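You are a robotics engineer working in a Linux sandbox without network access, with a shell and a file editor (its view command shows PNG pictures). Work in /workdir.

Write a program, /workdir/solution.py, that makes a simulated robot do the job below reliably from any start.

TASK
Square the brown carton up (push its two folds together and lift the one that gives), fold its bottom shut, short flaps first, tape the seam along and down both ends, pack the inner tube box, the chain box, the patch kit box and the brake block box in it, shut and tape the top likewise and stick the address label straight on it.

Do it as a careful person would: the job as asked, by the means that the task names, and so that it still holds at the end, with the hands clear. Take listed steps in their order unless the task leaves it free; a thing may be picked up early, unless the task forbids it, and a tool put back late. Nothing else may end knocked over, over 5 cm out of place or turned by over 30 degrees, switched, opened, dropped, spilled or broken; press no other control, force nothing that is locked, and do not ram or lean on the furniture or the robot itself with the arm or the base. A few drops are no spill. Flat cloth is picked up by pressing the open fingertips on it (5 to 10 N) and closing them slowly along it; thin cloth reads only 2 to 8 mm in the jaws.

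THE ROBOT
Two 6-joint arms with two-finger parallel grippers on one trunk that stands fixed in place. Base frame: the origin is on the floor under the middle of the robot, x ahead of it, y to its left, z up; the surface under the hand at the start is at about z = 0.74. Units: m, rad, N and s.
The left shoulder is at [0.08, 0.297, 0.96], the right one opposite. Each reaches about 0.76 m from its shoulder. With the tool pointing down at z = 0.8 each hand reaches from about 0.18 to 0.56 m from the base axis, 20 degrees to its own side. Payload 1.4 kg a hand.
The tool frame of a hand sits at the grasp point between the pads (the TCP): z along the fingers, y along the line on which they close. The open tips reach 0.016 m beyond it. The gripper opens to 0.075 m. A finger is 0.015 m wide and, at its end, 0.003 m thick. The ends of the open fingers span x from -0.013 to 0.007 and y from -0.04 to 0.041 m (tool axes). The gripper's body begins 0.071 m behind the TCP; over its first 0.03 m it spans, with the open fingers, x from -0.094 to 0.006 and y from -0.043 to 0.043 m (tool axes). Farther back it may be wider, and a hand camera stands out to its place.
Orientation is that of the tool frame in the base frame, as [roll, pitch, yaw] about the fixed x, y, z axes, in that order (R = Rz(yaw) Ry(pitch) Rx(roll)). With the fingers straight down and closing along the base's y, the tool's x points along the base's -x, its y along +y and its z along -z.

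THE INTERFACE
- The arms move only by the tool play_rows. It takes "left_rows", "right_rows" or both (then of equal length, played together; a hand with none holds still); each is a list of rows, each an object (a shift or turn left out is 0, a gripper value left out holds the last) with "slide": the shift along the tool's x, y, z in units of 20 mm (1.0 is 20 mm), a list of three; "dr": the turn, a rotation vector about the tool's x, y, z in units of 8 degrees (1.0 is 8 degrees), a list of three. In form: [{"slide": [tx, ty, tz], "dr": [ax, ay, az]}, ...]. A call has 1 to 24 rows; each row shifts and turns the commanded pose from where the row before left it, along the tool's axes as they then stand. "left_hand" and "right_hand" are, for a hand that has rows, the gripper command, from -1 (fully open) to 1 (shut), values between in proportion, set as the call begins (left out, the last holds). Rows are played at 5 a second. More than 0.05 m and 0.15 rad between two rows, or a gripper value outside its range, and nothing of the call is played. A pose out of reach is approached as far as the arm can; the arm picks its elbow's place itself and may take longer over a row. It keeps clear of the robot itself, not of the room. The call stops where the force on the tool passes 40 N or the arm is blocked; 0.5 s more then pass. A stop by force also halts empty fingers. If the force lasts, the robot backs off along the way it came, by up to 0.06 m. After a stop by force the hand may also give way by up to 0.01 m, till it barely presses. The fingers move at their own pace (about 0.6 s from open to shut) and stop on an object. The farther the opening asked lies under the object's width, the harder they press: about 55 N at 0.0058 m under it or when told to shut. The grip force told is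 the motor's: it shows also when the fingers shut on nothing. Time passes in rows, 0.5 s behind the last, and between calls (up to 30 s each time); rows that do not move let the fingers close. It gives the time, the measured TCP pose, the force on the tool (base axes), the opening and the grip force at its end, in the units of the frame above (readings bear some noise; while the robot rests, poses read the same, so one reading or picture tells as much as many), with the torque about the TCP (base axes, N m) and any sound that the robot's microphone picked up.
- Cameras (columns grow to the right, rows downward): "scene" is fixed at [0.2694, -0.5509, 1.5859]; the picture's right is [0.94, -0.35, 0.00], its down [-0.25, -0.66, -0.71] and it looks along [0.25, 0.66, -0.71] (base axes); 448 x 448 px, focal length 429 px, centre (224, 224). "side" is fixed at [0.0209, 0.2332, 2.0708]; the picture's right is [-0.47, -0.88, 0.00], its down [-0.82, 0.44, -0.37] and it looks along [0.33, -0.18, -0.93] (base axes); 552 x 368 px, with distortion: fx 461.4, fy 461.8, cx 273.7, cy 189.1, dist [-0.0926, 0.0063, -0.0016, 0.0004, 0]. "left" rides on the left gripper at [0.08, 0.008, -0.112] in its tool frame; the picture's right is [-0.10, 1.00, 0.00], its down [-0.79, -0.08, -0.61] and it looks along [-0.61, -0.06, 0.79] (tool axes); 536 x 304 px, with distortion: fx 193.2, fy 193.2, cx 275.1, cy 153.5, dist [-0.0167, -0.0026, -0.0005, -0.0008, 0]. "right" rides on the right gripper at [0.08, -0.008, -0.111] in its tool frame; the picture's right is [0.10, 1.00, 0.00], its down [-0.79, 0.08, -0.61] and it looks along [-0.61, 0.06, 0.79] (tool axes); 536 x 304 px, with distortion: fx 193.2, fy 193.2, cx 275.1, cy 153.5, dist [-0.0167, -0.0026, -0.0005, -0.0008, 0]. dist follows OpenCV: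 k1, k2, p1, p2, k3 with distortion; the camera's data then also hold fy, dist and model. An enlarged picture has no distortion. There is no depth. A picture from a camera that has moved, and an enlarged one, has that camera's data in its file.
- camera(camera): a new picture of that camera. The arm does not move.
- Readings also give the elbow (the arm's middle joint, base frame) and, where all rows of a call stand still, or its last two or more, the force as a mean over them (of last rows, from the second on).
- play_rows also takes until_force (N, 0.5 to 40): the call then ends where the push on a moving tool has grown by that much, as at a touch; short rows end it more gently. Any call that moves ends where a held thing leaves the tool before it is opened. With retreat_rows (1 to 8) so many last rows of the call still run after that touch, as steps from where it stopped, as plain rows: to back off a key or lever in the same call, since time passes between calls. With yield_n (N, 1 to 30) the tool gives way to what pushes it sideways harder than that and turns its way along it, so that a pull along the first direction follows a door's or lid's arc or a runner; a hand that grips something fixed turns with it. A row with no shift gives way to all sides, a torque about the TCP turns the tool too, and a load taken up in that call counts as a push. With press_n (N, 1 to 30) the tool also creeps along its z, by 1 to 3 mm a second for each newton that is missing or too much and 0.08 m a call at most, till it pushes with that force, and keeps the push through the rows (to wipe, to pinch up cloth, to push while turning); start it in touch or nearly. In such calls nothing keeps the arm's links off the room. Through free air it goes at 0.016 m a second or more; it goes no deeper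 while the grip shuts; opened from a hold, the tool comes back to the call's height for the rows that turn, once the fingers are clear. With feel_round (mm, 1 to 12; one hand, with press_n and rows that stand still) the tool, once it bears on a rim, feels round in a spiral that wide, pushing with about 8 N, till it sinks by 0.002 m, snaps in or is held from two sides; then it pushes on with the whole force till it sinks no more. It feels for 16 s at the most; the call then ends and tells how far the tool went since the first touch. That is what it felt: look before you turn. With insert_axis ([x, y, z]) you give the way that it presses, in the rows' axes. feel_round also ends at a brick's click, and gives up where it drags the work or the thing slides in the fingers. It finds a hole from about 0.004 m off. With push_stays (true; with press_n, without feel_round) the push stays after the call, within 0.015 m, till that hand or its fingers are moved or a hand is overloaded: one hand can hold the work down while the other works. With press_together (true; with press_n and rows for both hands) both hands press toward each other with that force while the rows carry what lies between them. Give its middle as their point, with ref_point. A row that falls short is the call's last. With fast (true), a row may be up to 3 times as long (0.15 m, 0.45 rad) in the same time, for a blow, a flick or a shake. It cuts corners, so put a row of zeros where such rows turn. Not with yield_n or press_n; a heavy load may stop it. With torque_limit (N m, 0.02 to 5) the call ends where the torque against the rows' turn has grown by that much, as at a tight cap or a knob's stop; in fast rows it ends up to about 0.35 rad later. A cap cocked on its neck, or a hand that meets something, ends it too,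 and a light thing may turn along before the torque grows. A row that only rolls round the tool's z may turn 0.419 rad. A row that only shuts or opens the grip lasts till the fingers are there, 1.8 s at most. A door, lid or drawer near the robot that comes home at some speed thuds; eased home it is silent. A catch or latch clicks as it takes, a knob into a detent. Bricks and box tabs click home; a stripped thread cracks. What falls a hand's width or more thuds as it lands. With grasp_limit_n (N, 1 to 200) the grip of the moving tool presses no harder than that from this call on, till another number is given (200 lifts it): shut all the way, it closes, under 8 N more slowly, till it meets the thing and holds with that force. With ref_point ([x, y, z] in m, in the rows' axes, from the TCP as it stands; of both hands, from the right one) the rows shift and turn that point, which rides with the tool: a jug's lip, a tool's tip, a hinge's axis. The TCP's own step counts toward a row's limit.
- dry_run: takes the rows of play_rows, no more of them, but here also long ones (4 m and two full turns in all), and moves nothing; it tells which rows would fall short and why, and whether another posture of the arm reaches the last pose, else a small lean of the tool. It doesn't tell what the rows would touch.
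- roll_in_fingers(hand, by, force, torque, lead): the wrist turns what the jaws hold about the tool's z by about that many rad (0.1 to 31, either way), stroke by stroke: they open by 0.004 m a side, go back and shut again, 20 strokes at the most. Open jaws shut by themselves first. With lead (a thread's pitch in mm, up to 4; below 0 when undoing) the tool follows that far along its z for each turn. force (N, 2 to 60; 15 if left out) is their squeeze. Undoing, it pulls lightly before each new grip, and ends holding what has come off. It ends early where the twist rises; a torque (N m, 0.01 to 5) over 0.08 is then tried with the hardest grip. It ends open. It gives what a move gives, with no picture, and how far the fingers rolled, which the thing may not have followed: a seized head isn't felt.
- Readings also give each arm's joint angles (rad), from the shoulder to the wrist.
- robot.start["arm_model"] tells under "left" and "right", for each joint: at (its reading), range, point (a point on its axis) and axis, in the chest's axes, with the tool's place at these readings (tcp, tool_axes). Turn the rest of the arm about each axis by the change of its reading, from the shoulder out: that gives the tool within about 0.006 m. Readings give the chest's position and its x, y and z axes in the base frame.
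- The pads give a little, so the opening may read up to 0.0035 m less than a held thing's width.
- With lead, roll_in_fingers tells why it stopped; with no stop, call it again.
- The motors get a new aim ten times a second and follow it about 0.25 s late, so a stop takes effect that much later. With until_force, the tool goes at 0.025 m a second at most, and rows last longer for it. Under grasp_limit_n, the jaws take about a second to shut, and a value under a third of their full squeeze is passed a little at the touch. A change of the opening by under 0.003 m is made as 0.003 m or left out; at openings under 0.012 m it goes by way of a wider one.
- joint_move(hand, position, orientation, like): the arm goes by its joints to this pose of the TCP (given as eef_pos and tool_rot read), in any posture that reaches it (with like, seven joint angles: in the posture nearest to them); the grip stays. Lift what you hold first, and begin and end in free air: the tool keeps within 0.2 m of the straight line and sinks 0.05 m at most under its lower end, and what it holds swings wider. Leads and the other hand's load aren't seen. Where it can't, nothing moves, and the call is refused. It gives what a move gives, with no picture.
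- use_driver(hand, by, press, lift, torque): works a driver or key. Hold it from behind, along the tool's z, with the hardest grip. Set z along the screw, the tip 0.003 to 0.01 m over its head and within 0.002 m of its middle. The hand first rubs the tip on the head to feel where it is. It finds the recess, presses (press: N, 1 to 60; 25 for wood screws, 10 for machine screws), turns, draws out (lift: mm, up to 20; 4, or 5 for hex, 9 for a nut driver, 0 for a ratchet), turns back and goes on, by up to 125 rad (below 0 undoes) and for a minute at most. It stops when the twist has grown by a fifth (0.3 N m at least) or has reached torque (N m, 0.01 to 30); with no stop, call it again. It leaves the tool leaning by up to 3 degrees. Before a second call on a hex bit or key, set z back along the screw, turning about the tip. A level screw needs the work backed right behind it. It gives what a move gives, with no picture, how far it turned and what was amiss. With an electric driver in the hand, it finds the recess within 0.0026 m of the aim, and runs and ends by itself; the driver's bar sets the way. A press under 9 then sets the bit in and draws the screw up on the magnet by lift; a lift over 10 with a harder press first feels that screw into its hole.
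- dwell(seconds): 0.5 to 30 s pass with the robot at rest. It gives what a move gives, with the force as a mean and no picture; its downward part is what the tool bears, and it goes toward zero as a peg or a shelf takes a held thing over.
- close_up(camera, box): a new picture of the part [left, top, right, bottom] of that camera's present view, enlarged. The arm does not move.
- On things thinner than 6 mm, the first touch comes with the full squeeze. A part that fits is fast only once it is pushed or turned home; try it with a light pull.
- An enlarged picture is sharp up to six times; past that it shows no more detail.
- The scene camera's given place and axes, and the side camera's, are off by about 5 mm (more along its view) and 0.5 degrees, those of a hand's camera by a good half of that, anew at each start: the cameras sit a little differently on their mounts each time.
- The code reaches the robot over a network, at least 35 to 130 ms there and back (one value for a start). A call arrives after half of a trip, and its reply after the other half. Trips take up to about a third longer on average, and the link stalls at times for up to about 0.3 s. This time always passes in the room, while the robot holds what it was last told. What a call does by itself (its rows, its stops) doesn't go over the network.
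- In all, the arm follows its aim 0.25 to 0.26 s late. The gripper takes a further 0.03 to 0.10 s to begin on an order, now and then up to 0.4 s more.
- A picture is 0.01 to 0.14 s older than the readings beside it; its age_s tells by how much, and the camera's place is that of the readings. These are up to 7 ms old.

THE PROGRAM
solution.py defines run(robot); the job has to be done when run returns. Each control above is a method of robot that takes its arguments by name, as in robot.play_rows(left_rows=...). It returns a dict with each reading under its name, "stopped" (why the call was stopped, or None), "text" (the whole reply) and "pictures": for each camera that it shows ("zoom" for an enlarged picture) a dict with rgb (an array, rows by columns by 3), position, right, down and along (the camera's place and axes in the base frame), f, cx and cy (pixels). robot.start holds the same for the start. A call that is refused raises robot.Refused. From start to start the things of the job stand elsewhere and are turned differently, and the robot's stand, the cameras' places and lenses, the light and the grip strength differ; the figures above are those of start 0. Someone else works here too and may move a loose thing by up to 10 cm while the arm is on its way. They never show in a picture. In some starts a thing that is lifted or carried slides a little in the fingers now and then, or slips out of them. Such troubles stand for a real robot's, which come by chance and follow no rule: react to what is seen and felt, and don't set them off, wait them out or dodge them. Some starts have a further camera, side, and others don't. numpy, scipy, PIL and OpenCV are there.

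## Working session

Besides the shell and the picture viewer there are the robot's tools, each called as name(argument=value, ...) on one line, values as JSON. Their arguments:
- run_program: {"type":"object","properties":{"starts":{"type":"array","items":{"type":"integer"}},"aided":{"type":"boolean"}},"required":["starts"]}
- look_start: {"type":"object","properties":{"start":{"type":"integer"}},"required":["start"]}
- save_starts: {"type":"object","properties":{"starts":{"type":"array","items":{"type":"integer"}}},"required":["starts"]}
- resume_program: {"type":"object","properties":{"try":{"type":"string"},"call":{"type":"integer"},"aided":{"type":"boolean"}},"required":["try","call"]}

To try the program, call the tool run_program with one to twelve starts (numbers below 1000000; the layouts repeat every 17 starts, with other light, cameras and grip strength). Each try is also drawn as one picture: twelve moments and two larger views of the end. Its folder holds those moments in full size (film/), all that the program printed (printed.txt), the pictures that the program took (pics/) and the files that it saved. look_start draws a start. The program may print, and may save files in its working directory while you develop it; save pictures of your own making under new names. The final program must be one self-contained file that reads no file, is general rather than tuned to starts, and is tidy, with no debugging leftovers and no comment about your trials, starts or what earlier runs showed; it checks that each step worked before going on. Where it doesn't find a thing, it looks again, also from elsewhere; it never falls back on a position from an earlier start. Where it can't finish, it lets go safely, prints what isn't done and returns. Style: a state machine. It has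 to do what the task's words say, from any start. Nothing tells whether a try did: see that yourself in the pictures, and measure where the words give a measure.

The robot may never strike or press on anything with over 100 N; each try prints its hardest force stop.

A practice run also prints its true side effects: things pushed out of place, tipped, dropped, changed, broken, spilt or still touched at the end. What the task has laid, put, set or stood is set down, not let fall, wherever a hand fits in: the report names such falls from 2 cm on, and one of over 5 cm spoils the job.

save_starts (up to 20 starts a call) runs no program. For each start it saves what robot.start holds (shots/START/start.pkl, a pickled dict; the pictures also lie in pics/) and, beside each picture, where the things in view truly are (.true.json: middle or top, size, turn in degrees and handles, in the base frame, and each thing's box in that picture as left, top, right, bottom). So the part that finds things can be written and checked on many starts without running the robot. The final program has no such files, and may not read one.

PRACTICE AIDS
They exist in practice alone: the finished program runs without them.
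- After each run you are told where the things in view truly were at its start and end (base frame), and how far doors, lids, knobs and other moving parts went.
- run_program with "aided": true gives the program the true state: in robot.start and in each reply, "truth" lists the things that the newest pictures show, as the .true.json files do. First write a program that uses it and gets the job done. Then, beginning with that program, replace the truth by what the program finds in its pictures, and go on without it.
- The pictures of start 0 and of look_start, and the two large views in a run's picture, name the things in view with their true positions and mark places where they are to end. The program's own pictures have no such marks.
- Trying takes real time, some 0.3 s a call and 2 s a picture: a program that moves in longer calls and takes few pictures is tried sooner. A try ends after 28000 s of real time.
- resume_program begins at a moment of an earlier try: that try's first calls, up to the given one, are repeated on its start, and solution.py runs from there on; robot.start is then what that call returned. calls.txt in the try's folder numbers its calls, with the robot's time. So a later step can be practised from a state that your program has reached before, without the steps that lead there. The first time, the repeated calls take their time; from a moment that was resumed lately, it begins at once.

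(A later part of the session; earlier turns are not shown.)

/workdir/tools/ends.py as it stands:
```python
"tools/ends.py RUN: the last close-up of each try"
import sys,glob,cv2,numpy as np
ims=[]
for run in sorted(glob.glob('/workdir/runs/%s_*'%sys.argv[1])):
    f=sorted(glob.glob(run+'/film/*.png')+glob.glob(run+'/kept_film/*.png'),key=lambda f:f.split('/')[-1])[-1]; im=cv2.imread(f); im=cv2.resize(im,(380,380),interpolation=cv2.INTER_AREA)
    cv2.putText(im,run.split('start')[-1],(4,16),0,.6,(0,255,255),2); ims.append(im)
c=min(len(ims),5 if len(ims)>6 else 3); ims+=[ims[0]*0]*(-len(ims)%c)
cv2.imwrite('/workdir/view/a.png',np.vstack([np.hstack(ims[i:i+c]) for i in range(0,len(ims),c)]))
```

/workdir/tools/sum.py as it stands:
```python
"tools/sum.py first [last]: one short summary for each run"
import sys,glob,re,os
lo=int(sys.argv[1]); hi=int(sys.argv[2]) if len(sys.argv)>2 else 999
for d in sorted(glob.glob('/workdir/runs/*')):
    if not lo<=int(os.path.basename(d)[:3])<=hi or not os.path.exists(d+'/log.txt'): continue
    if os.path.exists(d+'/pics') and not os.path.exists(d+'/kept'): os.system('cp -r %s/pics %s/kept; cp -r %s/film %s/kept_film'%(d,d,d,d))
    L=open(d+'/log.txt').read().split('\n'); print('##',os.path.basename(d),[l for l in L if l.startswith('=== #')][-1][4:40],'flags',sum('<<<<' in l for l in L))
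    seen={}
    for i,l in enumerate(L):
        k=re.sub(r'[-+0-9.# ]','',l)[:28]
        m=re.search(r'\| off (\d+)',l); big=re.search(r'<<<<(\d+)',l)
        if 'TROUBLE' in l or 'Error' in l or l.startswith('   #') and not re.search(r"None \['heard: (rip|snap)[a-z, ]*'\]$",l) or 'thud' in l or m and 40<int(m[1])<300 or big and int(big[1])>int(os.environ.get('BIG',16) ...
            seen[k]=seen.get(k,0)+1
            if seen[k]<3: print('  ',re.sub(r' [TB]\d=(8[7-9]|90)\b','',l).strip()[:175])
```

```bash
cd /workdir; python3 tools/sum.py 139 2>&1 | tail -50; python3 tools/ends.py 139
```

```text
## 139_start167 #1050 finish t=1546 cpu=162  flags 27
   #334 None ['right hand out of reach, approached as far as the arm can: row 4 (row 4: the arm would meet the other arm; short by 0.005 m and 0.0 rad)']
   #334 REFUSED it found no way there; nothing moved ['_roll', 'roll', 'move', 'hold_still', 'command'] {'hand': 'left', 'position': [0.34149999999999997, -0.09299999999999992, 0
   #334 REFUSED it found no way there; nothing moved ['_roll', 'roll', 'move', 'hold_still', 'command'] {'hand': 'right', 'position': [0.41380000000000006, 0.22819999999999993, 0
   #338 None ['left hand out of reach, approached as far as the arm can: row 4 (row 4: the arm would meet the other arm; short by 0.008 m and 0.035 rad)']
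   TROUBLE a move was cut short: left hand out of reach, approached as far as the arm can: row 4 (row 4: the arm would meet the other arm; short by 0.008 m and 0.035 rad) #338 ['
   #340 stopped in row 2 (left hand): the arm was blocked (hand on something outside); the commanded pose is now the measured one []
## 139_start168 #985 finish t=1431 cpu=145  flags 36
   #225 None ["right hand out of reach, approached as far as the arm can: row 1 (row 1: the arm can't take that pose from this posture; short by 0.0 m and 0.07 rad)"]
## 139_start169 #1036 finish t=1556 cpu=164  flags 42
   #401 None ['left hand out of reach, approached as far as the arm can: row 2 (row 2: the arm would meet the other arm; short by 0.034 m and 0.035 rad)']
   TROUBLE a move was cut short: left hand out of reach, approached as far as the arm can: row 2 (row 2: the arm would meet the other arm; short by 0.034 m and 0.035 rad) #403 ['
## 139_start170 #1038 finish t=1559 cpu=219  flags 16
   #66 take_in patch kit box [0.623 0.097 0.752] 47 | off 247 slrl 12.40/0.82 2s -4 +5 +0 yaw+1.4 <<<<9
   TROUBLE the carton has gone askew #209 ['fold_short_flaps:2648']
   #535 take_box chain box [0.45  0.101 0.755] -179 | off 92 sr 1.71/0.07 0s -4 +2 +0 yaw+1.8
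   #979 stopped in row 2 (left hand): the force on the tool passed its limit at 40 N (the readings are from after the stop); the commanded pose is now the measured one []
## 139_start171 #994 finish t=1550 cpu=186  flags 7
   #329 None ["right hand out of reach, approached as far as the arm can: row 7 (row 7: the arm would meet the robot's body; short by 0.004 m and 0.017 rad)", 'the right forearm 
   #330 None ['the right forearm leant on something, up to 7 N']
   #331 None ['the right forearm leant on something, up to 6 N']
   TROUBLE a move was cut short: right hand out of reach, approached as far as the arm can: row 7 (row 7: the arm would meet the robot's body; short by 0.004 m and 0.017 rad) #33
## 139_start173 #970 finish t=1428 cpu=163  flags 2
## 139_start174 #965 finish t=1519 cpu=153  flags 27
   #141 squeeze_folds carton 0.404 -0.112 0.763 u99 z0.00 th14  | off 21 slr 5.83/0.10 1s -8 -6 +10 yaw-1.8 th-4  <<<<17
## 139_start175 #943 finish t=1413 cpu=184  flags 12
   #149 squeeze_folds carton 0.420 -0.174 0.764 u89 z0.00 th15  | off 25 slr 6.59/0.10 1s -10 -6 +11 yaw-1.8 th-4  <<<<19
   #396 take_box inner tube box [0.274 0.173 0.761] -48 | off 56 sl 2.29/0.02 0s -5 +4 +0 yaw-0.9
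## 139_start182 #1020 finish t=1541 cpu=153  flags 5
## 139_start183 #1066 finish t=1650 cpu=196  flags 6
   #464 stopped in row 7 (left hand): the held thing left the tool; the commanded pose is now the measured one []
   TROUBLE a move was cut short: stopped in row 7 (left hand): the held thing left the tool; the commanded pose is now the measured one #466 ['pack:2918', 'approach:2298', 'trave
   #495 take_stock inner tube box [0.263 0.123 0.761] 77 | off 9 lslr 1.92/0.00 0s -10 +4 +0 yaw+8.2 <<<<23
   #561 stopped in row 1 (left hand): the held thing left the tool; the commanded pose is now the measured one []
   TROUBLE a move was cut short: stopped in row 1 (left hand): the held thing left the tool; the commanded pose is now the measured one #563 ['pack:2905', 'put_down:2347', 'trave
```

View /workdir/view/a.png

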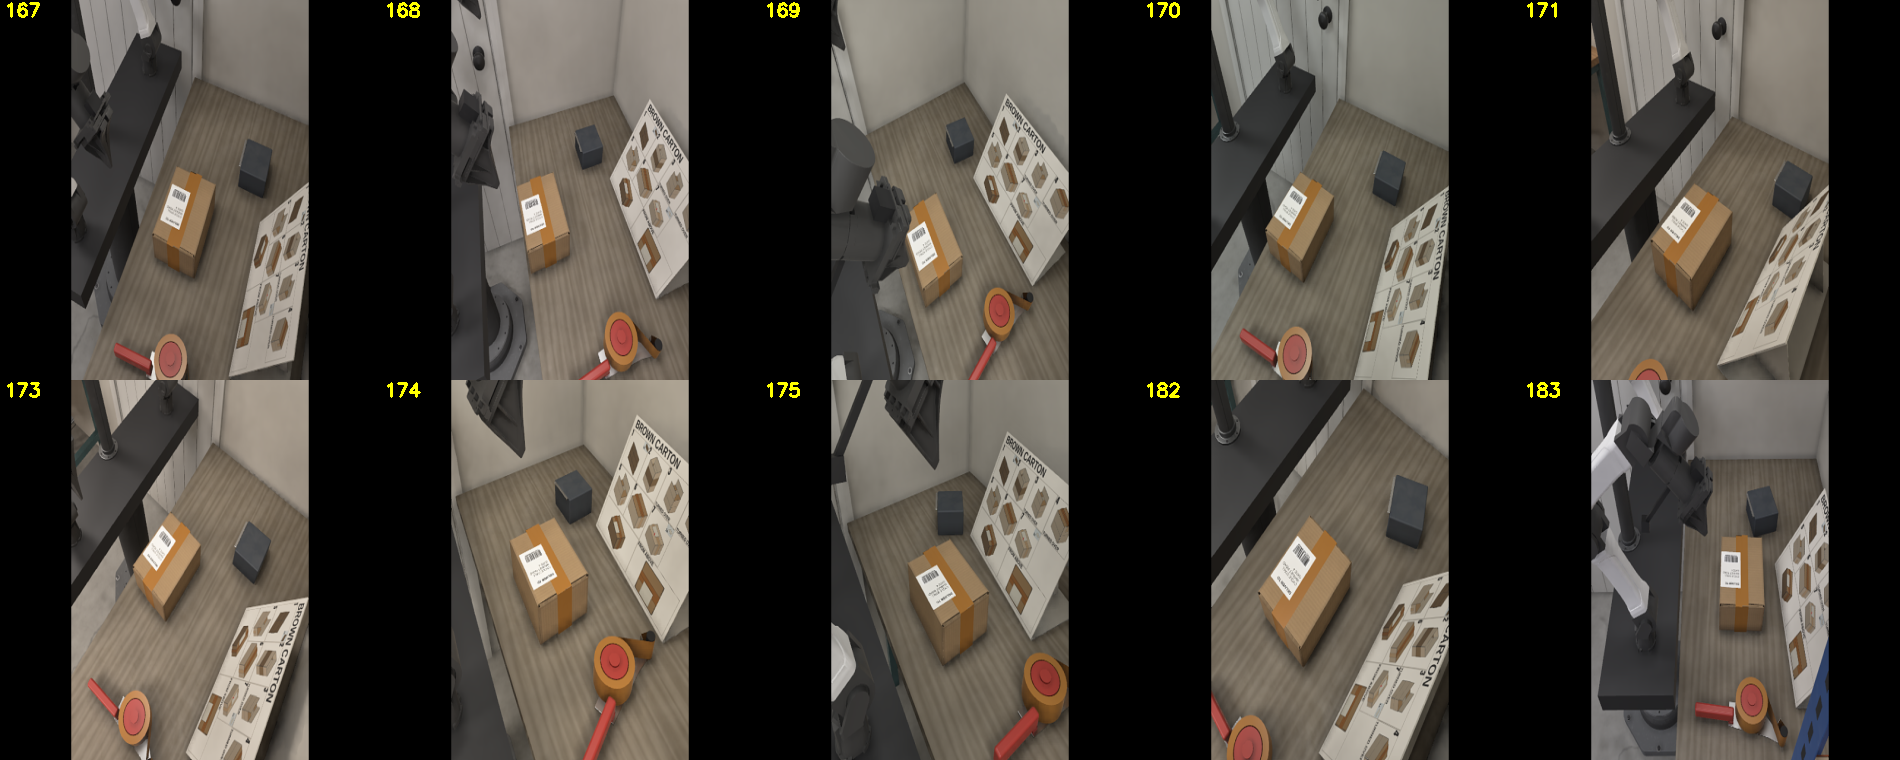

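```bash
cd /workdir; wc -l src/*.py; grep -n "^def \|^class \|    def " src/60_steps.py src/40_motion.py
```

```text
    93 src/00_head.py
   162 src/10_arm.py
   263 src/20_things.py
   186 src/30_plan.py
   601 src/35_holds.py
   215 src/40_motion.py
   240 src/50_vision.py
   401 src/55_eyes.py
   856 src/60_steps.py
  3017 total
src/60_steps.py:13:def grip_for(name):
src/60_steps.py:18:class Job:
src/60_steps.py:21:    def __init__(self, robot):
src/60_steps.py:43:    def run(self):
src/60_steps.py:50:    def attempt(self, state):
src/60_steps.py:57:    def survey(self):
src/60_steps.py:61:    def take_stock(self):
src/60_steps.py:80:    def step_due(self):
src/60_steps.py:101:    def finish(self):
src/60_steps.py:114:    def end_in_work(self):
src/60_steps.py:117:    def limit(self):
src/60_steps.py:121:    def work_on(self, carton):
src/60_steps.py:125:    def workable(self, carton, limit=None):
src/60_steps.py:128:    def approach(self, name, plan, opening, parts=alone):
src/60_steps.py:144:    def stand_back(self, *arms):
src/60_steps.py:152:    def note_held(self, arm, name, hold, home):
src/60_steps.py:156:    def note_gripped(self, arm, name, at):
src/60_steps.py:160:    def note_laid(self, arm, pose):
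src/60_steps.py:164:    def check_hold(self, arm):
src/60_steps.py:171:    def release(self, arm, way, goal, play):
src/60_steps.py:183:    def put_down(self, arm, goal, height=0.07):
src/60_steps.py:193:    def way_back(self, arm):
src/60_steps.py:203:    def let_go(self, arms, keep=None):
src/60_steps.py:232:    def take_gun(self, holds, costs):
src/60_steps.py:234:        def plan(gun):
src/60_steps.py:247:    def move_gun(self, goal):
src/60_steps.py:253:    def gun_is_ready(self):
src/60_steps.py:256:    def lay_gun_ready(self):
src/60_steps.py:262:    def retrieve_gun(self):
src/60_steps.py:270:    def return_gun(self):
src/60_steps.py:278:    def slide_flat(self):
src/60_steps.py:288:        def rate(pose):
src/60_steps.py:296:        def plan(lying):
src/60_steps.py:307:    def squeeze_folds(self):
src/60_steps.py:312:        def plan(flat):
src/60_steps.py:317:        def on_fold(arm, corner, squeeze, back=0.0, above=0.0):
src/60_steps.py:321:        def on_folds(*moments):
src/60_steps.py:346:    def open_up(self):
src/60_steps.py:355:    def square_up(self):
src/60_steps.py:359:        def plan(carton):
src/60_steps.py:383:    def carry(self, goal, tip=0):
src/60_steps.py:387:        def plan(carton):
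src/60_steps.py:401:    def places(self, carton):
src/60_steps.py:409:    def work_place(self, carton, cost_of_getting, detour=np.inf):
src/60_steps.py:414:        def working(pose):
src/60_steps.py:418:        def rate(pose):
src/60_steps.py:424:    def lay_on_side(self):
src/60_steps.py:428:        def rate(option):
src/60_steps.py:438:    def stand_up(self):
src/60_steps.py:448:    def true_up(self):
src/60_steps.py:453:        def plan(carton):
src/60_steps.py:470:    def fold_short_flaps(self):
src/60_steps.py:475:        def plan(carton):
src/60_steps.py:501:    def pinch(self, arm, side, bend):
src/60_steps.py:503:        def plan(carton):
src/60_steps.py:514:    def ease_off(self, arm):
src/60_steps.py:523:    def raise_flaps(self):
src/60_steps.py:525:        def cost(sides):
src/60_steps.py:532:    def fold_long_flaps(self):
src/60_steps.py:548:    def fold_again(self):
src/60_steps.py:556:    def hold_seam(self):
src/60_steps.py:575:    def rolling(self, *places):
src/60_steps.py:581:    def roll(self, places, shift=ZERO):
src/60_steps.py:588:    def taping_slope(self):
src/60_steps.py:593:    def start_tape(self, track):
src/60_steps.py:612:    def tape(self):
src/60_steps.py:629:    def tape_far_end(self):
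src/60_steps.py:642:        def roll(places, shift=felt):
src/60_steps.py:667:    def check_tape(self):
src/60_steps.py:687:    def note_packed(self, name):
src/60_steps.py:691:    def take_box(self, name):
src/60_steps.py:696:        def plan(box):
src/60_steps.py:715:    def fetch_box(self):
src/60_steps.py:720:        def plan(box):
src/60_steps.py:734:    def pack(self):
src/60_steps.py:747:        def slot():
src/60_steps.py:751:        def plan(carton):
src/60_steps.py:768:    def take_label(self):
src/60_steps.py:772:        def plan(label):
src/60_steps.py:777:        def pinched(aim):
src/60_steps.py:799:    def draw_carton(self):
src/60_steps.py:813:    def lay_label(self):
src/60_steps.py:835:    def press_label(self):
src/60_steps.py:839:        def label():
src/60_steps.py:842:        def plan(carton):
src/60_steps.py:855:def run(robot):
src/40_motion.py:3:def shifted(aim, shift, force=ZERO):
src/40_motion.py:7:def blend(a, b, part):
src/40_motion.py:14:class Hands:
src/40_motion.py:17:    def __init__(self, robot):
src/40_motion.py:26:    def other(self, arm):
src/40_motion.py:29:    def note(self, reply):
src/40_motion.py:36:    def listen(self):
src/40_motion.py:41:    def width(self, arm):
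src/40_motion.py:44:    def borne(self, arm):
src/40_motion.py:48:    def bites(self, arm):
src/40_motion.py:53:    def restart(arm, q):
src/40_motion.py:59:    def command(self, arm, q):
src/40_motion.py:67:    def hold_still(self, *arms):
src/40_motion.py:75:    def row(arm, aim):
src/40_motion.py:90:    def play(self, ways, options):
src/40_motion.py:100:    def move(self, paths, step=0.025, grip=None, rest=0, **options):
src/40_motion.py:132:    def draw_off(self, arm, shift, step=0.025):
src/40_motion.py:139:    def settle(self, *arms, within=0.0015, tries=3):
src/40_motion.py:157:    def grip(self, arm, opening, force=200):
src/40_motion.py:162:    def feel_table(self, aims):
src/40_motion.py:164:        def lowest(aim):
src/40_motion.py:172:    def feel_ahead(self, arm, direction, reach, step):
src/40_motion.py:182:    def spheres_of_other(self, arm):
src/40_motion.py:187:    def route(self, arm, goal, blocks):
src/40_motion.py:198:    def travel(self, arm, goal, blocks, opening=None):
```

```bash
cd /workdir; sed -n 1,277p src/60_steps.py
```

```text
# ---------------------------------------------------------------- the job

Held = namedtuple('Held', 'name hold home')
FOLD_RISES = (0, 0.0015, -0.001, 0.0025, -0.002)    # heights at which the right fold is tried, from its middle
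CREEP = 0.02    # how far the flat carton goes to the left as it is opened
FOLDS_HOME = 21     # the force, in N, that tells that the folds go no farther
SQUARE = 68     # the corner angle from which the carton can be stood up
MISS = vec(0.007, -0.007, 2.5)  # by how much the carton may miss its place: ahead, to the left, in degrees
TRACKS = (0, 0.007, -0.007)     # how far beside the seam the roller is aimed, in turn, until the tape takes
TRIES = 12      # how often a state may come round without the job getting on


def grip_for(name):
    """How hard a thing is gripped, in N."""
    return 15 if name in SLOTS else 200


class Job:
    """The state machine. Each state is a method that does one step, checks it, and gives the next state."""

    def __init__(self, robot):
        self.hands = Hands(robot)
        self.left, self.right = self.hands.arms
        self.world = World()
        self.eyes = Eyes(self.hands, self.world)
        self.held = {}              # by arm
        self.gun_home = None        # where the gun lay before it was taken
        self.gun_ready = None       # where it was laid for taping
        self.intended = []          # the pose that the carton is being carried to
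        self.shifts = 0             # how often it has been shifted since it was last tipped
        self.rises = cycle(FOLD_RISES)
        self.seam = None            # the aim with which the left hand holds the long flaps down
        self.track = 0              # how far beside the seam the roller is aimed
        self.passes = Counter()     # how often each end has been gone over with the gun
        self.first = None           # the long flap that is to be folded first
        self.pinching = {}          # by arm, the side of the long flap that is between its jaws
        self.taped = set()
        self.unpacked = list(SLOTS)
        self.label_spot = None      # where on the lid the label was laid
        self.labelled = False
        self.doubts = []            # what has been left although it was not seen to be right

    def run(self):
        state, visits = self.survey, Counter()
        while state:
            key = state, len(self.taped), len(self.unpacked)
            visits[key] += 1
            state = self.attempt(state if visits[key] <= TRIES else self.finish)

    def attempt(self, state):
        try:
            return state()
        except Trouble as trouble:
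            print(f'{state.__name__}: {trouble}')
            return self.retrieve_gun if self.seam and isinstance(trouble, Slip) else self.take_stock

    def survey(self):
        self.eyes.survey()
        return self.lay_gun_ready

    def take_stock(self):
        """After trouble: let go, look at everything anew, and tell from that which step is due."""
        world, eyes = self.world, self.eyes
        if not eyes.surveyed:
            return self.survey
        self.seam = None
        self.let_go(self.hands.arms, keep='label')
        guesses = [world.carton, *self.intended, sprung_back(world.carton)]
        unsure = [block._replace(margin=0.02) for guess in guesses for block in guess.blocks()]
        pictures = eyes.look_round(world.carton.centre, world.around() + unsure, 2)
        eyes.seek('carton', guesses + toppled(world.carton), pictures)
        self.intended = []
        for name in [name for name in ('gun', *SLOTS) if name in world.things]:
            if world.carton.holds(eyes.seek(name, [world.things[name]], pictures, TUMBLED).centre) and name in SLOTS:
                self.note_packed(name)
        if TOP not in self.taped and not self.gun_is_ready():
            return self.lay_gun_ready
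        return self.step_due()

    def step_due(self):
        carton, end = self.world.carton, self.end_in_work()
        if not carton.upper_end():
            return self.stand_up if carton.corner > SQUARE else self.square_up if carton.corner > 12 else self.open_up
        if carton.upper_end() != end:
            return self.lay_on_side
        if self.held:
            within_reach = laying_plan(self.world, self.hands.arms, carton, self.held[self.left].hold)[1] < TIGHT
            return self.lay_label if within_reach else self.draw_carton
        if end not in self.taped and carton.is_shut():
            return self.check_tape
        if carton.is_askew() or not self.workable(carton):
            return self.true_up if carton.is_loose() else self.stand_up
        if end == TOP and self.unpacked:
            return self.pack
        if end not in self.taped:
            folded = min(carton.flaps[side, end] for side in SHORT_SIDES) > 78
            barred = max(carton.flaps[side, end] for side in LONG_SIDES) > 9
            return self.fold_again if folded else self.raise_flaps if barred else self.fold_short_flaps
        return self.return_gun if self.gun_home else self.press_label if self.label_spot else self.take_label

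    def finish(self):
        try:
            self.let_go(self.hands.arms)
        except Trouble as trouble:
            print(f'letting go: {trouble}')
        undone = [f'shutting and taping the {name}'
                  for end, name in ((BOTTOM, 'bottom'), (TOP, 'top')) if end not in self.taped]
        undone += [f'packing the {name}' for name in self.unpacked]
        undone += ['putting the tape gun back'] * bool(self.gun_home) + ['sticking the label on'] * (not self.labelled)
        print('Not done: ' + ', '.join(undone + self.doubts) if undone + self.doubts else 'Done.')

    # ---- what the states share

    def end_in_work(self):
        return TOP if BOTTOM in self.taped else BOTTOM

    def limit(self):
        """The cost from which work waits until the carton stands better; a tight fit will do if shifting is no help."""
        return TIGHT if self.shifts < 2 else UNFIT

    def work_on(self, carton):
        return work_left(self.world, self.hands.arms, carton, self.unpacked * (carton.upper_end() == TOP),
                         TOP in self.taped)

    def workable(self, carton, limit=None):
        return strain(self.work_on(carton)) < (limit or self.limit())

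    def approach(self, name, plan, opening, parts=alone):
        """Bring hands to the first of their planned aims; give them all, fitted to a last look at the thing.

        If that look shows the thing, or its parts that are to be gripped, somewhere else, the aims are planned anew.
        """
        thing = self.world.things[name]
        for _ in range(4):
            paths = plan(thing)
            for arm, path in paths.items():
                self.hands.travel(arm, path[0], self.world.everything(), opening)
            self.hands.settle(*paths)
            before, thing = thing, self.eyes.find(name)
            if max(map(apart, parts(before), parts(thing))) < 0.012:
                return [[carried(aim, before, thing) for aim in path] for path in paths.values()]
        raise Trouble(f'the {name} does not stay where it was seen')

    def stand_back(self, *arms):
        """Take hands up and out of the way; one that the other bars goes after it."""
        for arm in arms[:-1]:
            with suppress(Trouble):
                self.hands.travel(arm, arm.raised(), self.world.everything())
        for arm in arms[::-1]:
            self.hands.travel(arm, arm.raised(), self.world.everything())

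    def note_held(self, arm, name, hold, home):
        self.held[arm] = Held(name, hold, home)
        arm.load(hold, *load_of(name, home))

    def note_gripped(self, arm, name, at):
        thing = self.world.things.pop(name)
        self.note_held(arm, name, carried(arm.measured(at), thing, ORIGIN), thing)

    def note_laid(self, arm, pose):
        self.world.things[self.held.pop(arm).name] = pose
        arm.unload()

    def check_hold(self, arm):
        """The hold that a hand now has on its thing, which may have slid in the fingers."""
        name, hold, home = self.held[arm]
        arm.unload()
        self.note_held(arm, name, self.eyes.find_held(arm, name, hold, home), home)
        return self.held[arm].hold

    def release(self, arm, way, goal, play):
        """Take the held thing along a way and down onto its goal, open the jaws by some play, and come back."""
        hands = self.hands
        for aim in way:
            hands.move({arm: aim}, step=0.015)
            hands.settle(arm)
        depth = hands.feel_ahead(arm, -UP, 1.2 * FEEL_FROM, FEEL_FROM / 5)
        self.note_laid(arm, goal)
        hands.move({arm: shifted(way[-1], -depth * UP, -1.5 * UP)}, step=0.005)
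        hands.grip(arm, min(OPEN, hands.width(arm) + play))
        hands.move({arm: way[::-1]}, step=0.015)

    def put_down(self, arm, goal, height=0.07):
        """Lay the held thing on the table, coming down from this height."""
        hands, world, (name, hold, _) = self.hands, self.world, self.held[arm]
        hands.travel(arm, shifted(placed(hold, goal), height * UP), world.everything())
        aim = placed(self.check_hold(arm), goal)
        way = [shifted(aim, above * UP) for above in (height, FEEL_FROM)]
        self.release(arm, best_of([(way, way_cost(arm, way, world.all_but()))], f'put the {name} down'), goal, 0.024)
        hands.move({arm: shifted(aim, 0.08 * UP)})
        return self.eyes.find(name)

    def way_back(self, arm):
        """The aims that take a hand out of the open carton, or ease it back from something that it is close to."""
        here, carton = arm.measured(TIP), self.world.things.get('carton')
        if carton and self.unpacked and carton.holds(here.point):
            return [aim for aim in way_in(arm, here, carton.floor())[::-1] if aim.point[2] >= here.point[2]]
        if carton and clearance(*arm.spheres(arm.true_joints(arm.read)), self.world.everything()) < 0.015:
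            away = 0.015 * unit(here.point - carton.centre) + 0.01 * UP
            return [here, shifted(here, away - 0.035 * here.axes[:, 2] * (arm not in self.held))]
        return [arm.aim]

    def let_go(self, arms, keep=None):
        """Draw hands off whatever they touch, lay down what they hold, and raise them."""
        hands, world = self.hands, self.world
        for arm, (name, hold, home) in list(self.held.items()):
            if name != 'label' and hands.grip(arm, 0, grip_for(name)) < 0.012:
                fallen = pose_held(arm, hold, home)
                self.note_laid(arm, home._replace(centre=vec(*fallen.centre[:2], home.centre[2]),
                                                  axes=turn(UP, bearing(fallen.axes[:, 0]))))
        for arm in arms:
            if arm not in self.held and hands.bites(arm):
                hands.grip(arm, min(OPEN, hands.width(arm) + 0.018))
        with suppress(Trouble):     # together, lest what is squeezed between the hands springs away
            hands.move({arm: arm.aim if arm in self.pinching else self.way_back(arm) for arm in arms}, step=0.01)
        for arm in [arm for arm in arms if arm in self.pinching]:
            with suppress(Trouble):
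                self.ease_off(arm)
        with suppress(Trouble):     # a hand that holds something may bar the other one
            self.stand_back(*[arm for arm in arms if arm not in self.held])
        for arm, (name, hold, home) in list(self.held.items()):
            if name != 'label':
                self.put_down(arm, free_place(world, arm, name, hold, home))
            elif name != keep:
                hands.travel(arm, label_aim(home, hold, *LABEL_DOWN[0]), world.everything())
                self.release(arm, [label_aim(home, hold, *place) for place in LABEL_DOWN[:-1]], home, 0.008)
        self.stand_back(*arms)
        hands.caution = 0.0

    # ---- the gun

    def take_gun(self, holds, costs):
        """Grip the gun by the best of some holds, given what each costs in the work that follows."""
        def plan(gun):
            aim = placed(best_of(zip(holds, costs + gun_costs(self.world, self.right, gun, holds)),
                                 'take the gun'), gun)
            return {self.right: [shifted(aim, 0.07 * UP), aim]}

        way, = self.approach('gun', plan, GUN_JAWS)
        self.hands.move({self.right: way}, step=0.015)
        self.hands.settle(self.right)
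        if not 0.017 < self.hands.grip(self.right, 0) < 0.027:
            raise Trouble('the jaws missed the handle of the gun')
        self.gun_home = self.gun_home or self.world.things['gun']
        self.note_gripped(self.right, 'gun', ZERO)

    def move_gun(self, goal):
        """Lift the gun a little and lay it down nearby; tell how far from its goal it comes to lie."""
        self.take_gun(GUN_HOLDS, np.arange(len(GUN_HOLDS)) / 4 + gun_costs(self.world, self.right, goal, GUN_HOLDS))
        self.hands.move({self.right: shifted(self.right.aim, 0.03 * UP)}, step=0.012)
        return apart(self.put_down(self.right, goal, 0.03), goal)

    def gun_is_ready(self):
        return self.gun_ready and apart(self.world.things['gun'], self.gun_ready) < 0.03

    def lay_gun_ready(self):
        if self.move_gun(gun_aside(self.world, self.right, self.world.things['gun'])) > 0.04:
            raise Trouble('the gun does not lie where it was laid')
        self.gun_ready = self.world.things['gun']
        return self.tape if self.seam else self.step_due()

    def retrieve_gun(self):
        """Get the gun ready to be gripped anew, while the left hand goes on holding the seam."""
        self.hands.move({self.left: self.seam}, step=0.008)
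        self.let_go([self.right])
        gun = self.world.things['gun']
        self.eyes.seek('gun', [gun], self.eyes.look_round(gun.centre, self.world.everything(), 2), TUMBLED)
        return self.tape if self.gun_is_ready() else self.lay_gun_ready

    def return_gun(self):
        if self.move_gun(self.gun_home) > 0.03:
            raise Trouble('the gun is not back in its place')
        self.gun_home = None
        return self.take_label

    # ---- squaring up
```

```bash
cd /workdir; sed -n 440,856p src/60_steps.py
```

```text
        world, arms, carton = self.world, self.hands.arms, self.world.carton
        tip = tip_for(carton, self.end_in_work())
        goal = self.work_place(carton.tipped(tip), lambda pose: carrying_cost(world, arms, carton, pose, tip),
                               3 if tip else np.inf)
        if self.carry(goal, tip).upper_end() != self.end_in_work():
            raise Trouble('the carton does not stand as it should')
        return self.step_due()

    def true_up(self):
        """Take the standing tube by its short flaps, and draw it square and to a place where it can be shut."""
        hands, world, arms = self.hands, self.world, self.hands.arms
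        goal = self.work_place(world.carton.squared(), lambda pose: truing_plan(world, arms, world.carton, pose)[1])

        def plan(carton):
            return best_of([truing_plan(world, arms, carton, goal)], 'square the carton')

        paths = dict(zip(arms, self.approach('carton', plan, 0.034, lambda carton: carton.upper_flaps(SHORT_SIDES))))
        hands.move({arm: path[:2] for arm, path in paths.items()}, step=0.012)
        if min(hands.grip(arm, 0) for arm in paths) < 0.0012:
            raise Trouble('the jaws missed a flap')
        self.intended = [goal]
        self.shifts += 1
        hands.move({arm: path[2:-1] for arm, path in paths.items()}, step=0.008)
        hands.move({}, grip=dict.fromkeys(paths, 0.025), rest=3)
        hands.move({arm: path[-1] for arm, path in paths.items()})
        self.eyes.find('carton', goal)
        return self.step_due()

    # ---- shutting an end

    def fold_short_flaps(self):
        """Fold both short flaps in at once, then let the left jaws hold both down."""
        hands, world, left, right = self.hands, self.world, self.left, self.right
        side, end = world.carton.left_side(), world.carton.upper_end()

        def plan(carton):
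            if not self.workable(carton, UNFIT):
                raise Trouble('the carton cannot be shut where it stands')
            self.first = min(LONG_SIDES, key=lambda first: shutting_cost(world, left, right, carton, first))
            spanning = swept(left, span_plan(world, left, carton.squared(), self.first)[0][-1:], OPEN)
            return {left: best_of([short_flap_plan(world, left, carton, side)], 'fold a flap'),
                    right: best_of([short_flap_plan(world, right, carton, 2 - side, spanning)], 'fold a flap')}

        left_way, right_way = self.approach('carton', plan, 0)
        hands.move({left: left_way[:4], right: right_way[:4]}, step=0.008)
        if self.eyes.find('carton', world.carton.bent(SHORT_SIDES, world.carton.flaps[side, end] + 18)).is_askew():
            hands.move({left: left_way[2::-1], right: right_way[2::-1]}, step=0.008)
            raise Trouble('the carton has gone askew')
        hands.move({left: left_way[4:], right: right_way[4:]}, step=0.008)
        hands.move({left: left_way[-3:3:-1]})
        carton = self.eyes.confirm(world.carton.squared().bent([side], 60).bent([2 - side], 102), 0.035)
        span = best_of([span_plan(world, left, carton, self.first)], 'hold the short flaps')
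        hands.travel(left, span[0], world.everything(), OPEN)
        hands.settle(left)
        hands.move({left: span}, step=0.008)
        hands.draw_off(right, 0.03 * UP - 0.07 * right.aim.axes[:, 2])
        carton = self.eyes.confirm(carton.bent(SHORT_SIDES, 95))
        if min(carton.flaps[k, end] for k in SHORT_SIDES) < 80:
            raise Trouble('a short flap sprang up')
        return self.fold_long_flaps

    def pinch(self, arm, side, bend):
        """Take a long flap between the jaws; give the aims that bend it."""
        def plan(carton):
            return {arm: best_of([bend(self.world, arm, carton, side, others)], 'bend a flap')}

        others = self.hands.spheres_of_other(arm)
        way, = self.approach('carton', plan, 0.034, lambda carton: carton.upper_flaps([side]))
        self.hands.move({arm: way[:2]}, step=0.012)
        if self.hands.grip(arm, 0) < 0.0012:
            raise Trouble('the jaws missed a flap')
        self.pinching[arm] = side
        return way[2:]

    def ease_off(self, arm):
        """Go back with a pinched flap to where it rests, and only then draw the jaws off it."""
        carton, side = self.world.carton, self.pinching.pop(arm)
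        angle = np.arcsin(abs(arm.aim.axes[2, 1])) / DEG
        bent, resting = (carton.flap(side, carton.upper_end(), part * angle) for part in (1, SET))
        self.hands.move({arm: carried(arm.aim, bent, resting)}, step=0.008)
        self.hands.grip(arm, 0.025)
        self.hands.draw_off(arm, 0.05 * resting.axes[:, 2])

    def raise_flaps(self):
        """Bend long flaps up that lean into the way of the short ones; each hand holds the carton for the other."""
        def cost(sides):
            return sum(raising_plan(self.world, arm, self.world.carton, side, None)[1] for arm, side in sides)

        sides = min((list(zip(self.hands.arms, order)) for order in (LONG_SIDES, LONG_SIDES[::-1])), key=cost)
        self.hands.move({arm: self.pinch(arm, side, raising_plan)[:-1] for arm, side in sides}, step=0.008)
        return self.take_stock

    def fold_long_flaps(self):
        """Bend the long flaps in; the right jaws bend the first over the held short ones, and keep hold of it."""
        hands, world, left, right = self.hands, self.world, self.left, self.right
        first, second = self.first, 4 - self.first
        way = self.pinch(right, first, first_bend_plan)
        hands.move({right: way[:-2]}, step=0.008)
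        if left.aim.force.any():
            hands.draw_off(left, 0.1 * UP + 0.01 * world.carton.wall(second).axes[:, 0])
        hands.move({right: way[-1]}, step=0.008)
        self.eyes.find('carton', world.carton.bent([first], FIRST_BEND).bent(SHORT_SIDES, 88))
        way = self.pinch(left, second, second_bend_plan)
        hands.move({left: way[:-2]}, step=0.008)
        self.ease_off(left)
        self.eyes.find('carton', world.carton.bent([second], 30))
        return self.hold_seam

    def fold_again(self):
        """Go on from long flaps that have been let go of."""
        carton = self.world.carton
        if carton.is_shut(47):
            return self.hold_seam
        self.first = min(LONG_SIDES, key=lambda first: long_flaps_cost(self.world, *self.hands.arms, carton, first))
        return self.fold_long_flaps

    def hold_seam(self):
        """Press both long flaps down with the left jaws, which take the first one over from the right."""
        hands, world, left, right = self.hands, self.world, self.left, self.right
        carton = world.carton
        taping = swept(with_gun(right, TAPING_HOLDS[3]), [roller_aim(TAPING_HOLDS[3], carton.lid(), *TAPE_OVER[-1])])
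        way, openings = best_of([seam_plan(world, left, carton, hands.spheres_of_other(left), taping)], 'hold the seam')
        hands.travel(left, way[0], world.everything(), openings[0])
        hands.settle(left)
        for i, (aim, opening) in enumerate(zip(way[1:], openings[1:])):
            if i == 4 and self.pinching.pop(right, None):
                hands.grip(right, 0.022)
                hands.move({right: slip_off_plan(world, right, carton, right.aim)[0]}, step=0.01)
            hands.move({left: aim}, step=0.008, grip={left: opening})
        shortfall = (left.measured(left.aim.at).point - left.aim.point)[2]
        if shortfall > 0.01 or not self.eyes.find('carton', carton.bent(range(4), 90)).is_shut():
            raise Trouble('the long flaps did not go down')
        self.seam = left.aim
        return self.tape

    def rolling(self, *places):
        """The aims that put the gun's roller at places on the carton."""
        lid = self.world.carton.lid()
        lid = lid._replace(centre=lid.centre + self.track * lid.axes[:, 1])
        return [roller_aim(self.held[self.right].hold, lid, *place) for place in places]

    def roll(self, places, shift=ZERO):
        """Take the roller through places, shifted in the lid's frame; give where in that frame it has come to."""
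        lid, right = self.world.carton.lid(), self.right
        self.hands.move({right: [shifted(aim, lid.axes @ shift, aim.force)
                                 for aim in self.rolling(*places)]}, step=0.007)
        return (right.measured(right.aim.at).point - lid.centre) @ lid.axes

    def taping_slope(self):
        return best_of([taping_plan(self.world, *self.hands.arms, self.world.carton.lid(),
                                    [self.held[self.right].hold])],
                       'tape the seam')[1]

    def start_tape(self, track):
        """Roll up the right end wall and along half of the seam; tell by the sound whether the tape took."""
        hands, self.track = self.hands, track
        hands.move({self.right: self.rolling(TAPE_BEFORE)}, step=0.012)
        hands.settle(self.right)
        hands.listen()
        wall = self.roll(TAPE_UP)[0]
        if abs(wall + WALL_RUN) > 0.015:
            raise Trouble('the roller did not meet the end wall')
        if 'rip' not in hands.listen():
            return False
        if not any(self.roll([place])[0] > wall + 0.016 for place in TAPE_CLIMB) or self.roll(TAPE_OVER)[0] < -0.04:
            raise Trouble('the roller did not get over the edge')
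        sounds = hands.listen()
        if 'rip' in sounds and 'snap' not in sounds:
            return True
        self.roll(TAPE_BACK)
        return False

    def tape(self):
        """Take the gun and start the tape, while the left hand holds the seam."""
        hands, world, left, right = self.hands, self.world, self.left, self.right
        costs = vec(*[taping_plan(world, left, right, world.carton.lid(), [hold])[1] for hold in TAPING_HOLDS])
        askew = np.minimum(maximum_filter1d(costs, 3), TIGHT)   # a hold may come out like the one next to it
        self.take_gun(TAPING_HOLDS, costs + 0.1 * askew)
        gripped = self.held[right]
        hands.move({right: shifted(right.aim, 0.08 * UP)}, step=0.015)
        self.approach('carton', lambda carton: {right: self.rolling(TAPE_BEFORE)}, None)
        if slip_between(gripped.hold, self.check_hold(right)) > SLIP:
            raise Slip('the gun has slid in the fingers')
        self.note_held(right, *gripped)     # while nothing has slid, this is truer than what the picture tells
        self.taping_slope()
        if not any(map(self.start_tape, np.roll(TRACKS, -self.passes[world.carton.upper_end()]))):
            raise Trouble('the tape does not take')
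        return self.tape_far_end

    def tape_far_end(self):
        """Roll on along the seam and down the left end wall of the braced carton, and tear the tape off."""
        hands, world, left, right = self.hands, self.world, self.left, self.right
        carton, slope, self.seam = world.carton, self.taping_slope(), None
        hands.move({left: shifted(left.aim, ZERO)}, step=0.012)
        hands.draw_off(left, 0.03 * UP + 0.05 * carton.along(), 0.012)
        if not self.eyes.confirm(carton).is_shut():
            raise Trouble('the carton did not stay shut')
        self.stand_back(left)
        felt = np.clip(self.roll(tape_along(slope))[2] - ROLLER_RADIUS, -0.01, 0.008) * UP
        (over, brace), = self.approach('carton', lambda carton: {left: best_of([brace_plan(
            world, left, carton.lid(), swept(right, self.rolling(*tape_braced(slope))))], 'brace the carton')}, 0)

        def roll(places, shift=felt):
            """Roll with the carton braced; less hard if the robot finds its arms too close."""
            for part in (1, 0.7, 0.5, 0.3):
                with suppress(Crowded):
                    if not left.aim.force.any():
                        hands.move({left: [shifted(brace, ZERO), shifted(brace, ZERO, part * brace.force)]}, step=0.006)
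                    return self.roll(places, shift)
            raise Trouble('the arms have no room beside each other')

        hands.listen()
        roll(tape_to_edge(slope)[1:])
        if 'rip' not in hands.listen():
            roll(tape_to_edge(slope), felt - 0.005 * UP)
        roll(tape_round(slope)[:1])
        if all(roll(tape_round(slope, beyond)[1:])[2] > felt[2] for beyond in (0.008, 0.016, 0.026)):
            raise Trouble('the roller did not get over the edge')
        if roll(tape_down(slope))[2] > felt[2] - 0.03:
            raise Trouble('the roller did not get down the end wall')
        self.passes[carton.upper_end()] += 1
        hands.move({left: [shifted(brace, ZERO), over]}, step=0.01)
        self.stand_back(left)
        hands.move({right: self.rolling(*TAPE_OFF)}, step=0.015)
        self.put_down(right, self.held[right].home)
        return self.check_tape

    def check_tape(self):
        """See that the tape runs along the seam and down both end walls; else go over it again."""
        world, eyes = self.world, self.eyes
        self.stand_back(*self.hands.arms)
        carton = eyes.find('carton')
        shows = eyes.tape_shows()
        if shows[TAPE_FACES[:, 2] > 0].mean() < 0.15:
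            world.things['carton'] = sprung_back(carton)
            eyes.find('carton')
            return self.step_due()
        if not shows.all():
            if self.passes[carton.upper_end()] < len(TRACKS):
                return self.hold_seam if self.workable(carton) else self.stand_up
            self.doubts.append('taping a seam without a gap')
        self.taped.add(carton.upper_end())
        world.things['carton'] = carton.bent(range(4), 90).changed(corner=90)
        return self.return_gun if TOP in self.taped else self.lay_on_side

    # ---- packing

    def note_packed(self, name):
        del self.world.things[name]
        self.unpacked.remove(name)

    def take_box(self, name):
        """Grip a box and lift it; give the arm, and the place on the table that the box goes to, if any."""
        hands, world, half = self.hands, self.world, self.world.things[name].half
        arm = place = None

        def plan(box):
            nonlocal arm, place
            arm, hold, place = best_of([pack_plan(world, hands.arms, name)], f'pack the {name}')
            self.stand_back(hands.other(arm))
            return {arm: [shifted(placed(hold, box), 0.05 * UP), placed(hold, box)]}

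        way, = self.approach(name, plan, jaws_for(world.things[name]))
        hands.move({arm: way}, step=0.012)
        hands.settle(arm)
        lying, on_edge = np.abs(hands.grip(arm, 0, grip_for(name)) + 0.001 - 2 * half[1:]) < 0.005
        if on_edge:
            world.roll_over(name)
            raise Trouble(f'the {name} has rolled over')
        if not lying:
            raise Trouble(f'the jaws missed the {name}')
        self.note_gripped(arm, name, TIP)
        hands.move({arm: shifted(arm.aim, 0.05 * UP)}, step=0.015)
        return arm, place

    def fetch_box(self):
        """Draw the next box out from where the jaws cannot get at it."""
        hands, name = self.hands, self.unpacked[0]
        arm = goal = None

        def plan(box):
            nonlocal arm, goal
            arm, way, goal = best_of([fetch_plan(self.world, hands.arms, arm, name) for arm in hands.arms],
                                     f'fetch the {name}')
            self.stand_back(hands.other(arm))
            return {arm: way}

        way, = self.approach(name, plan, 0)
        hands.move({arm: way}, step=0.008)
        if apart(self.world.things[name], self.eyes.find(name, goal)) < 0.015:
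            raise Trouble(f'the {name} did not come along')
        self.eyes.confirm(self.world.carton)
        return self.pack

    def pack(self):
        """Lay the next box in the carton, or else where the hand that packs it can get at it."""
        world, name = self.world, self.unpacked[0]
        inside = slot_costs(world, packer_of(self.hands.arms, name), world.carton, name).min()
        if inside >= self.limit():
            return self.stand_up
        if pack_plan(world, self.hands.arms, name)[1] >= inside + TIGHT:
            return self.fetch_box
        arm, place = self.take_box(name)
        if place:
            self.put_down(arm, place)
            return self.pack

        def slot():
            way_round = turn(UP, 180 * (self.held[arm].hold.axes[0, 0] * arm.side < 0))
            return moved(world.slots[name]._replace(axes=way_round), ORIGIN, world.carton.floor())

        def plan(carton):
            hold = self.held[arm].hold
            way = way_in(arm, placed(hold, slot()), carton.floor())
            return {arm: best_of([(way, slot_costs(world, arm, carton, name, stack([hold]), 0.004)[0])],
                                 f'pack the {name}')}

        self.approach('carton', plan, None)
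        self.check_hold(arm)
        self.release(arm, plan(world.carton)[arm][:-1], slot(), 0.011)
        if not self.eyes.find('carton').holds(self.eyes.find(name).centre):
            raise Trouble(f'the {name} is not in the carton')
        self.note_packed(name)
        self.stand_back(arm)
        return self.pack if self.unpacked else self.step_due()

    # ---- the label

    def take_label(self):
        """Pinch the end of the label that stands out of the feeder, and draw the label off."""
        hands, world, left, hold = self.hands, self.world, self.left, None

        def plan(label):
            nonlocal hold
            hold, way = best_of([peeling_plan(world, hands.arms, world.carton)], 'take the label')
            return {left: way}

        def pinched(aim):
            hands.move({left: aim}, grip={left: 0.014}, rest=2)
            with suppress(Trouble):     # the first touch on so thin a thing may trip the force stop
                hands.grip(left, 0)
            return hands.grip(left, 0) < 0.001

        self.stand_back(self.right)
        if not self.workable(self.eyes.find('carton')):
            return self.stand_up
        way, = self.approach('label', plan, 0.025)
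        hands.move({left: way[:2]}, step=0.008)
        hands.settle(left)
        if not any(pinched(shifted(way[1], -back * world.things['label'].axes[:, 0])) for back in (0, 0.004, 0.008)):
            raise Trouble('the jaws caught the lip of the feeder')
        self.note_held(left, 'label', hold, world.things.pop('label'))
        hands.move({left: way[2]}, step=0.006)
        home = self.held[left].home
        if self.eyes.sight('label', [home], self.eyes.glance(home.centre, 0.12), ZERO).trusted():
            self.note_laid(left, home)
            raise Trouble('the label stayed in the feeder')
        return self.lay_label

    def draw_carton(self):
        """With the label in the left hand, draw the carton by its lid to where the label can be laid."""
        hands, world, hold = self.hands, self.world, self.held[self.left].hold
        poses = [world.carton.at(vec(x, y), world.carton.course()) for x, y in
                 zip(*grid(np.arange(0.28, 0.52, 0.03), np.arange(-0.24, 0.1, 0.04)))]
        goal = best_of([(pose, laying_plan(world, hands.arms, pose, hold)[1] + UNFIT * (not world.has_room_for(pose)))
                        for pose in poses], 'lay the label')
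        way, = self.approach('carton', lambda carton: {self.right: best_of(
            [drag_plan(self.right, carton.lid().centre, carton, goal, world.clutter(), 10)], 'draw the carton')}, 0)
        hands.move({self.right: way}, step=0.008)
        self.eyes.find('carton', goal)
        self.stand_back(self.right)
        return self.lay_label

    def lay_label(self):
        """Lay the label on the lid, hanging end first, and let go of it while the other hand holds that end down."""
        hands, world, left, right = self.hands, self.world, self.left, self.right
        way, = self.approach('carton', lambda carton: {left: best_of(
            [laying_plan(world, hands.arms, carton, self.held[left].hold)], 'lay the label')}, None)
        hands.move({left: way[:1]})
        hands.settle(left)
        hands.move({left: way[1:5]}, step=0.005)
        left.unload()
        dab = best_of([dab_plan(world, right, label_place(world.carton), 0.035, hands.spheres_of_other(right))],
                      'press the label')
        hands.travel(right, dab[0], world.everything(), 0)
        hands.settle(right)
        hands.move({right: dab[1:3]}, step=0.006)
        hands.move({left: way[5]}, grip={left: 0.008}, rest=2)
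        del self.held[left]
        self.label_spot = moved(label_place(world.carton), world.carton.lid(), ORIGIN)
        hands.move({left: way[6]}, step=0.006)
        hands.move({left: way[7]})
        hands.move({right: dab[3:]}, step=0.01)
        return self.press_label

    def press_label(self):
        """Press the label on from end to end, and see that it lies straight."""
        hands, world, right = self.hands, self.world, self.right

        def label():
            return moved(self.label_spot, ORIGIN, world.carton.lid())

        def plan(carton):
            return {right: best_of([dab_plan(world, right, label(), along)], 'press the label')}

        self.stand_back(self.left)
        for along in (0.038, 0, -0.038):
            way, = self.approach('carton', plan, 0)
            hands.move({right: way}, step=0.008)
        seen = self.eyes.find('label', label())
        del world.things['label']
        self.labelled = abs(wrap(bearing(seen.axes[:, 0]) - world.carton.course(), 180)) < 8
        return self.finish


def run(robot):
    Job(robot).run()
```

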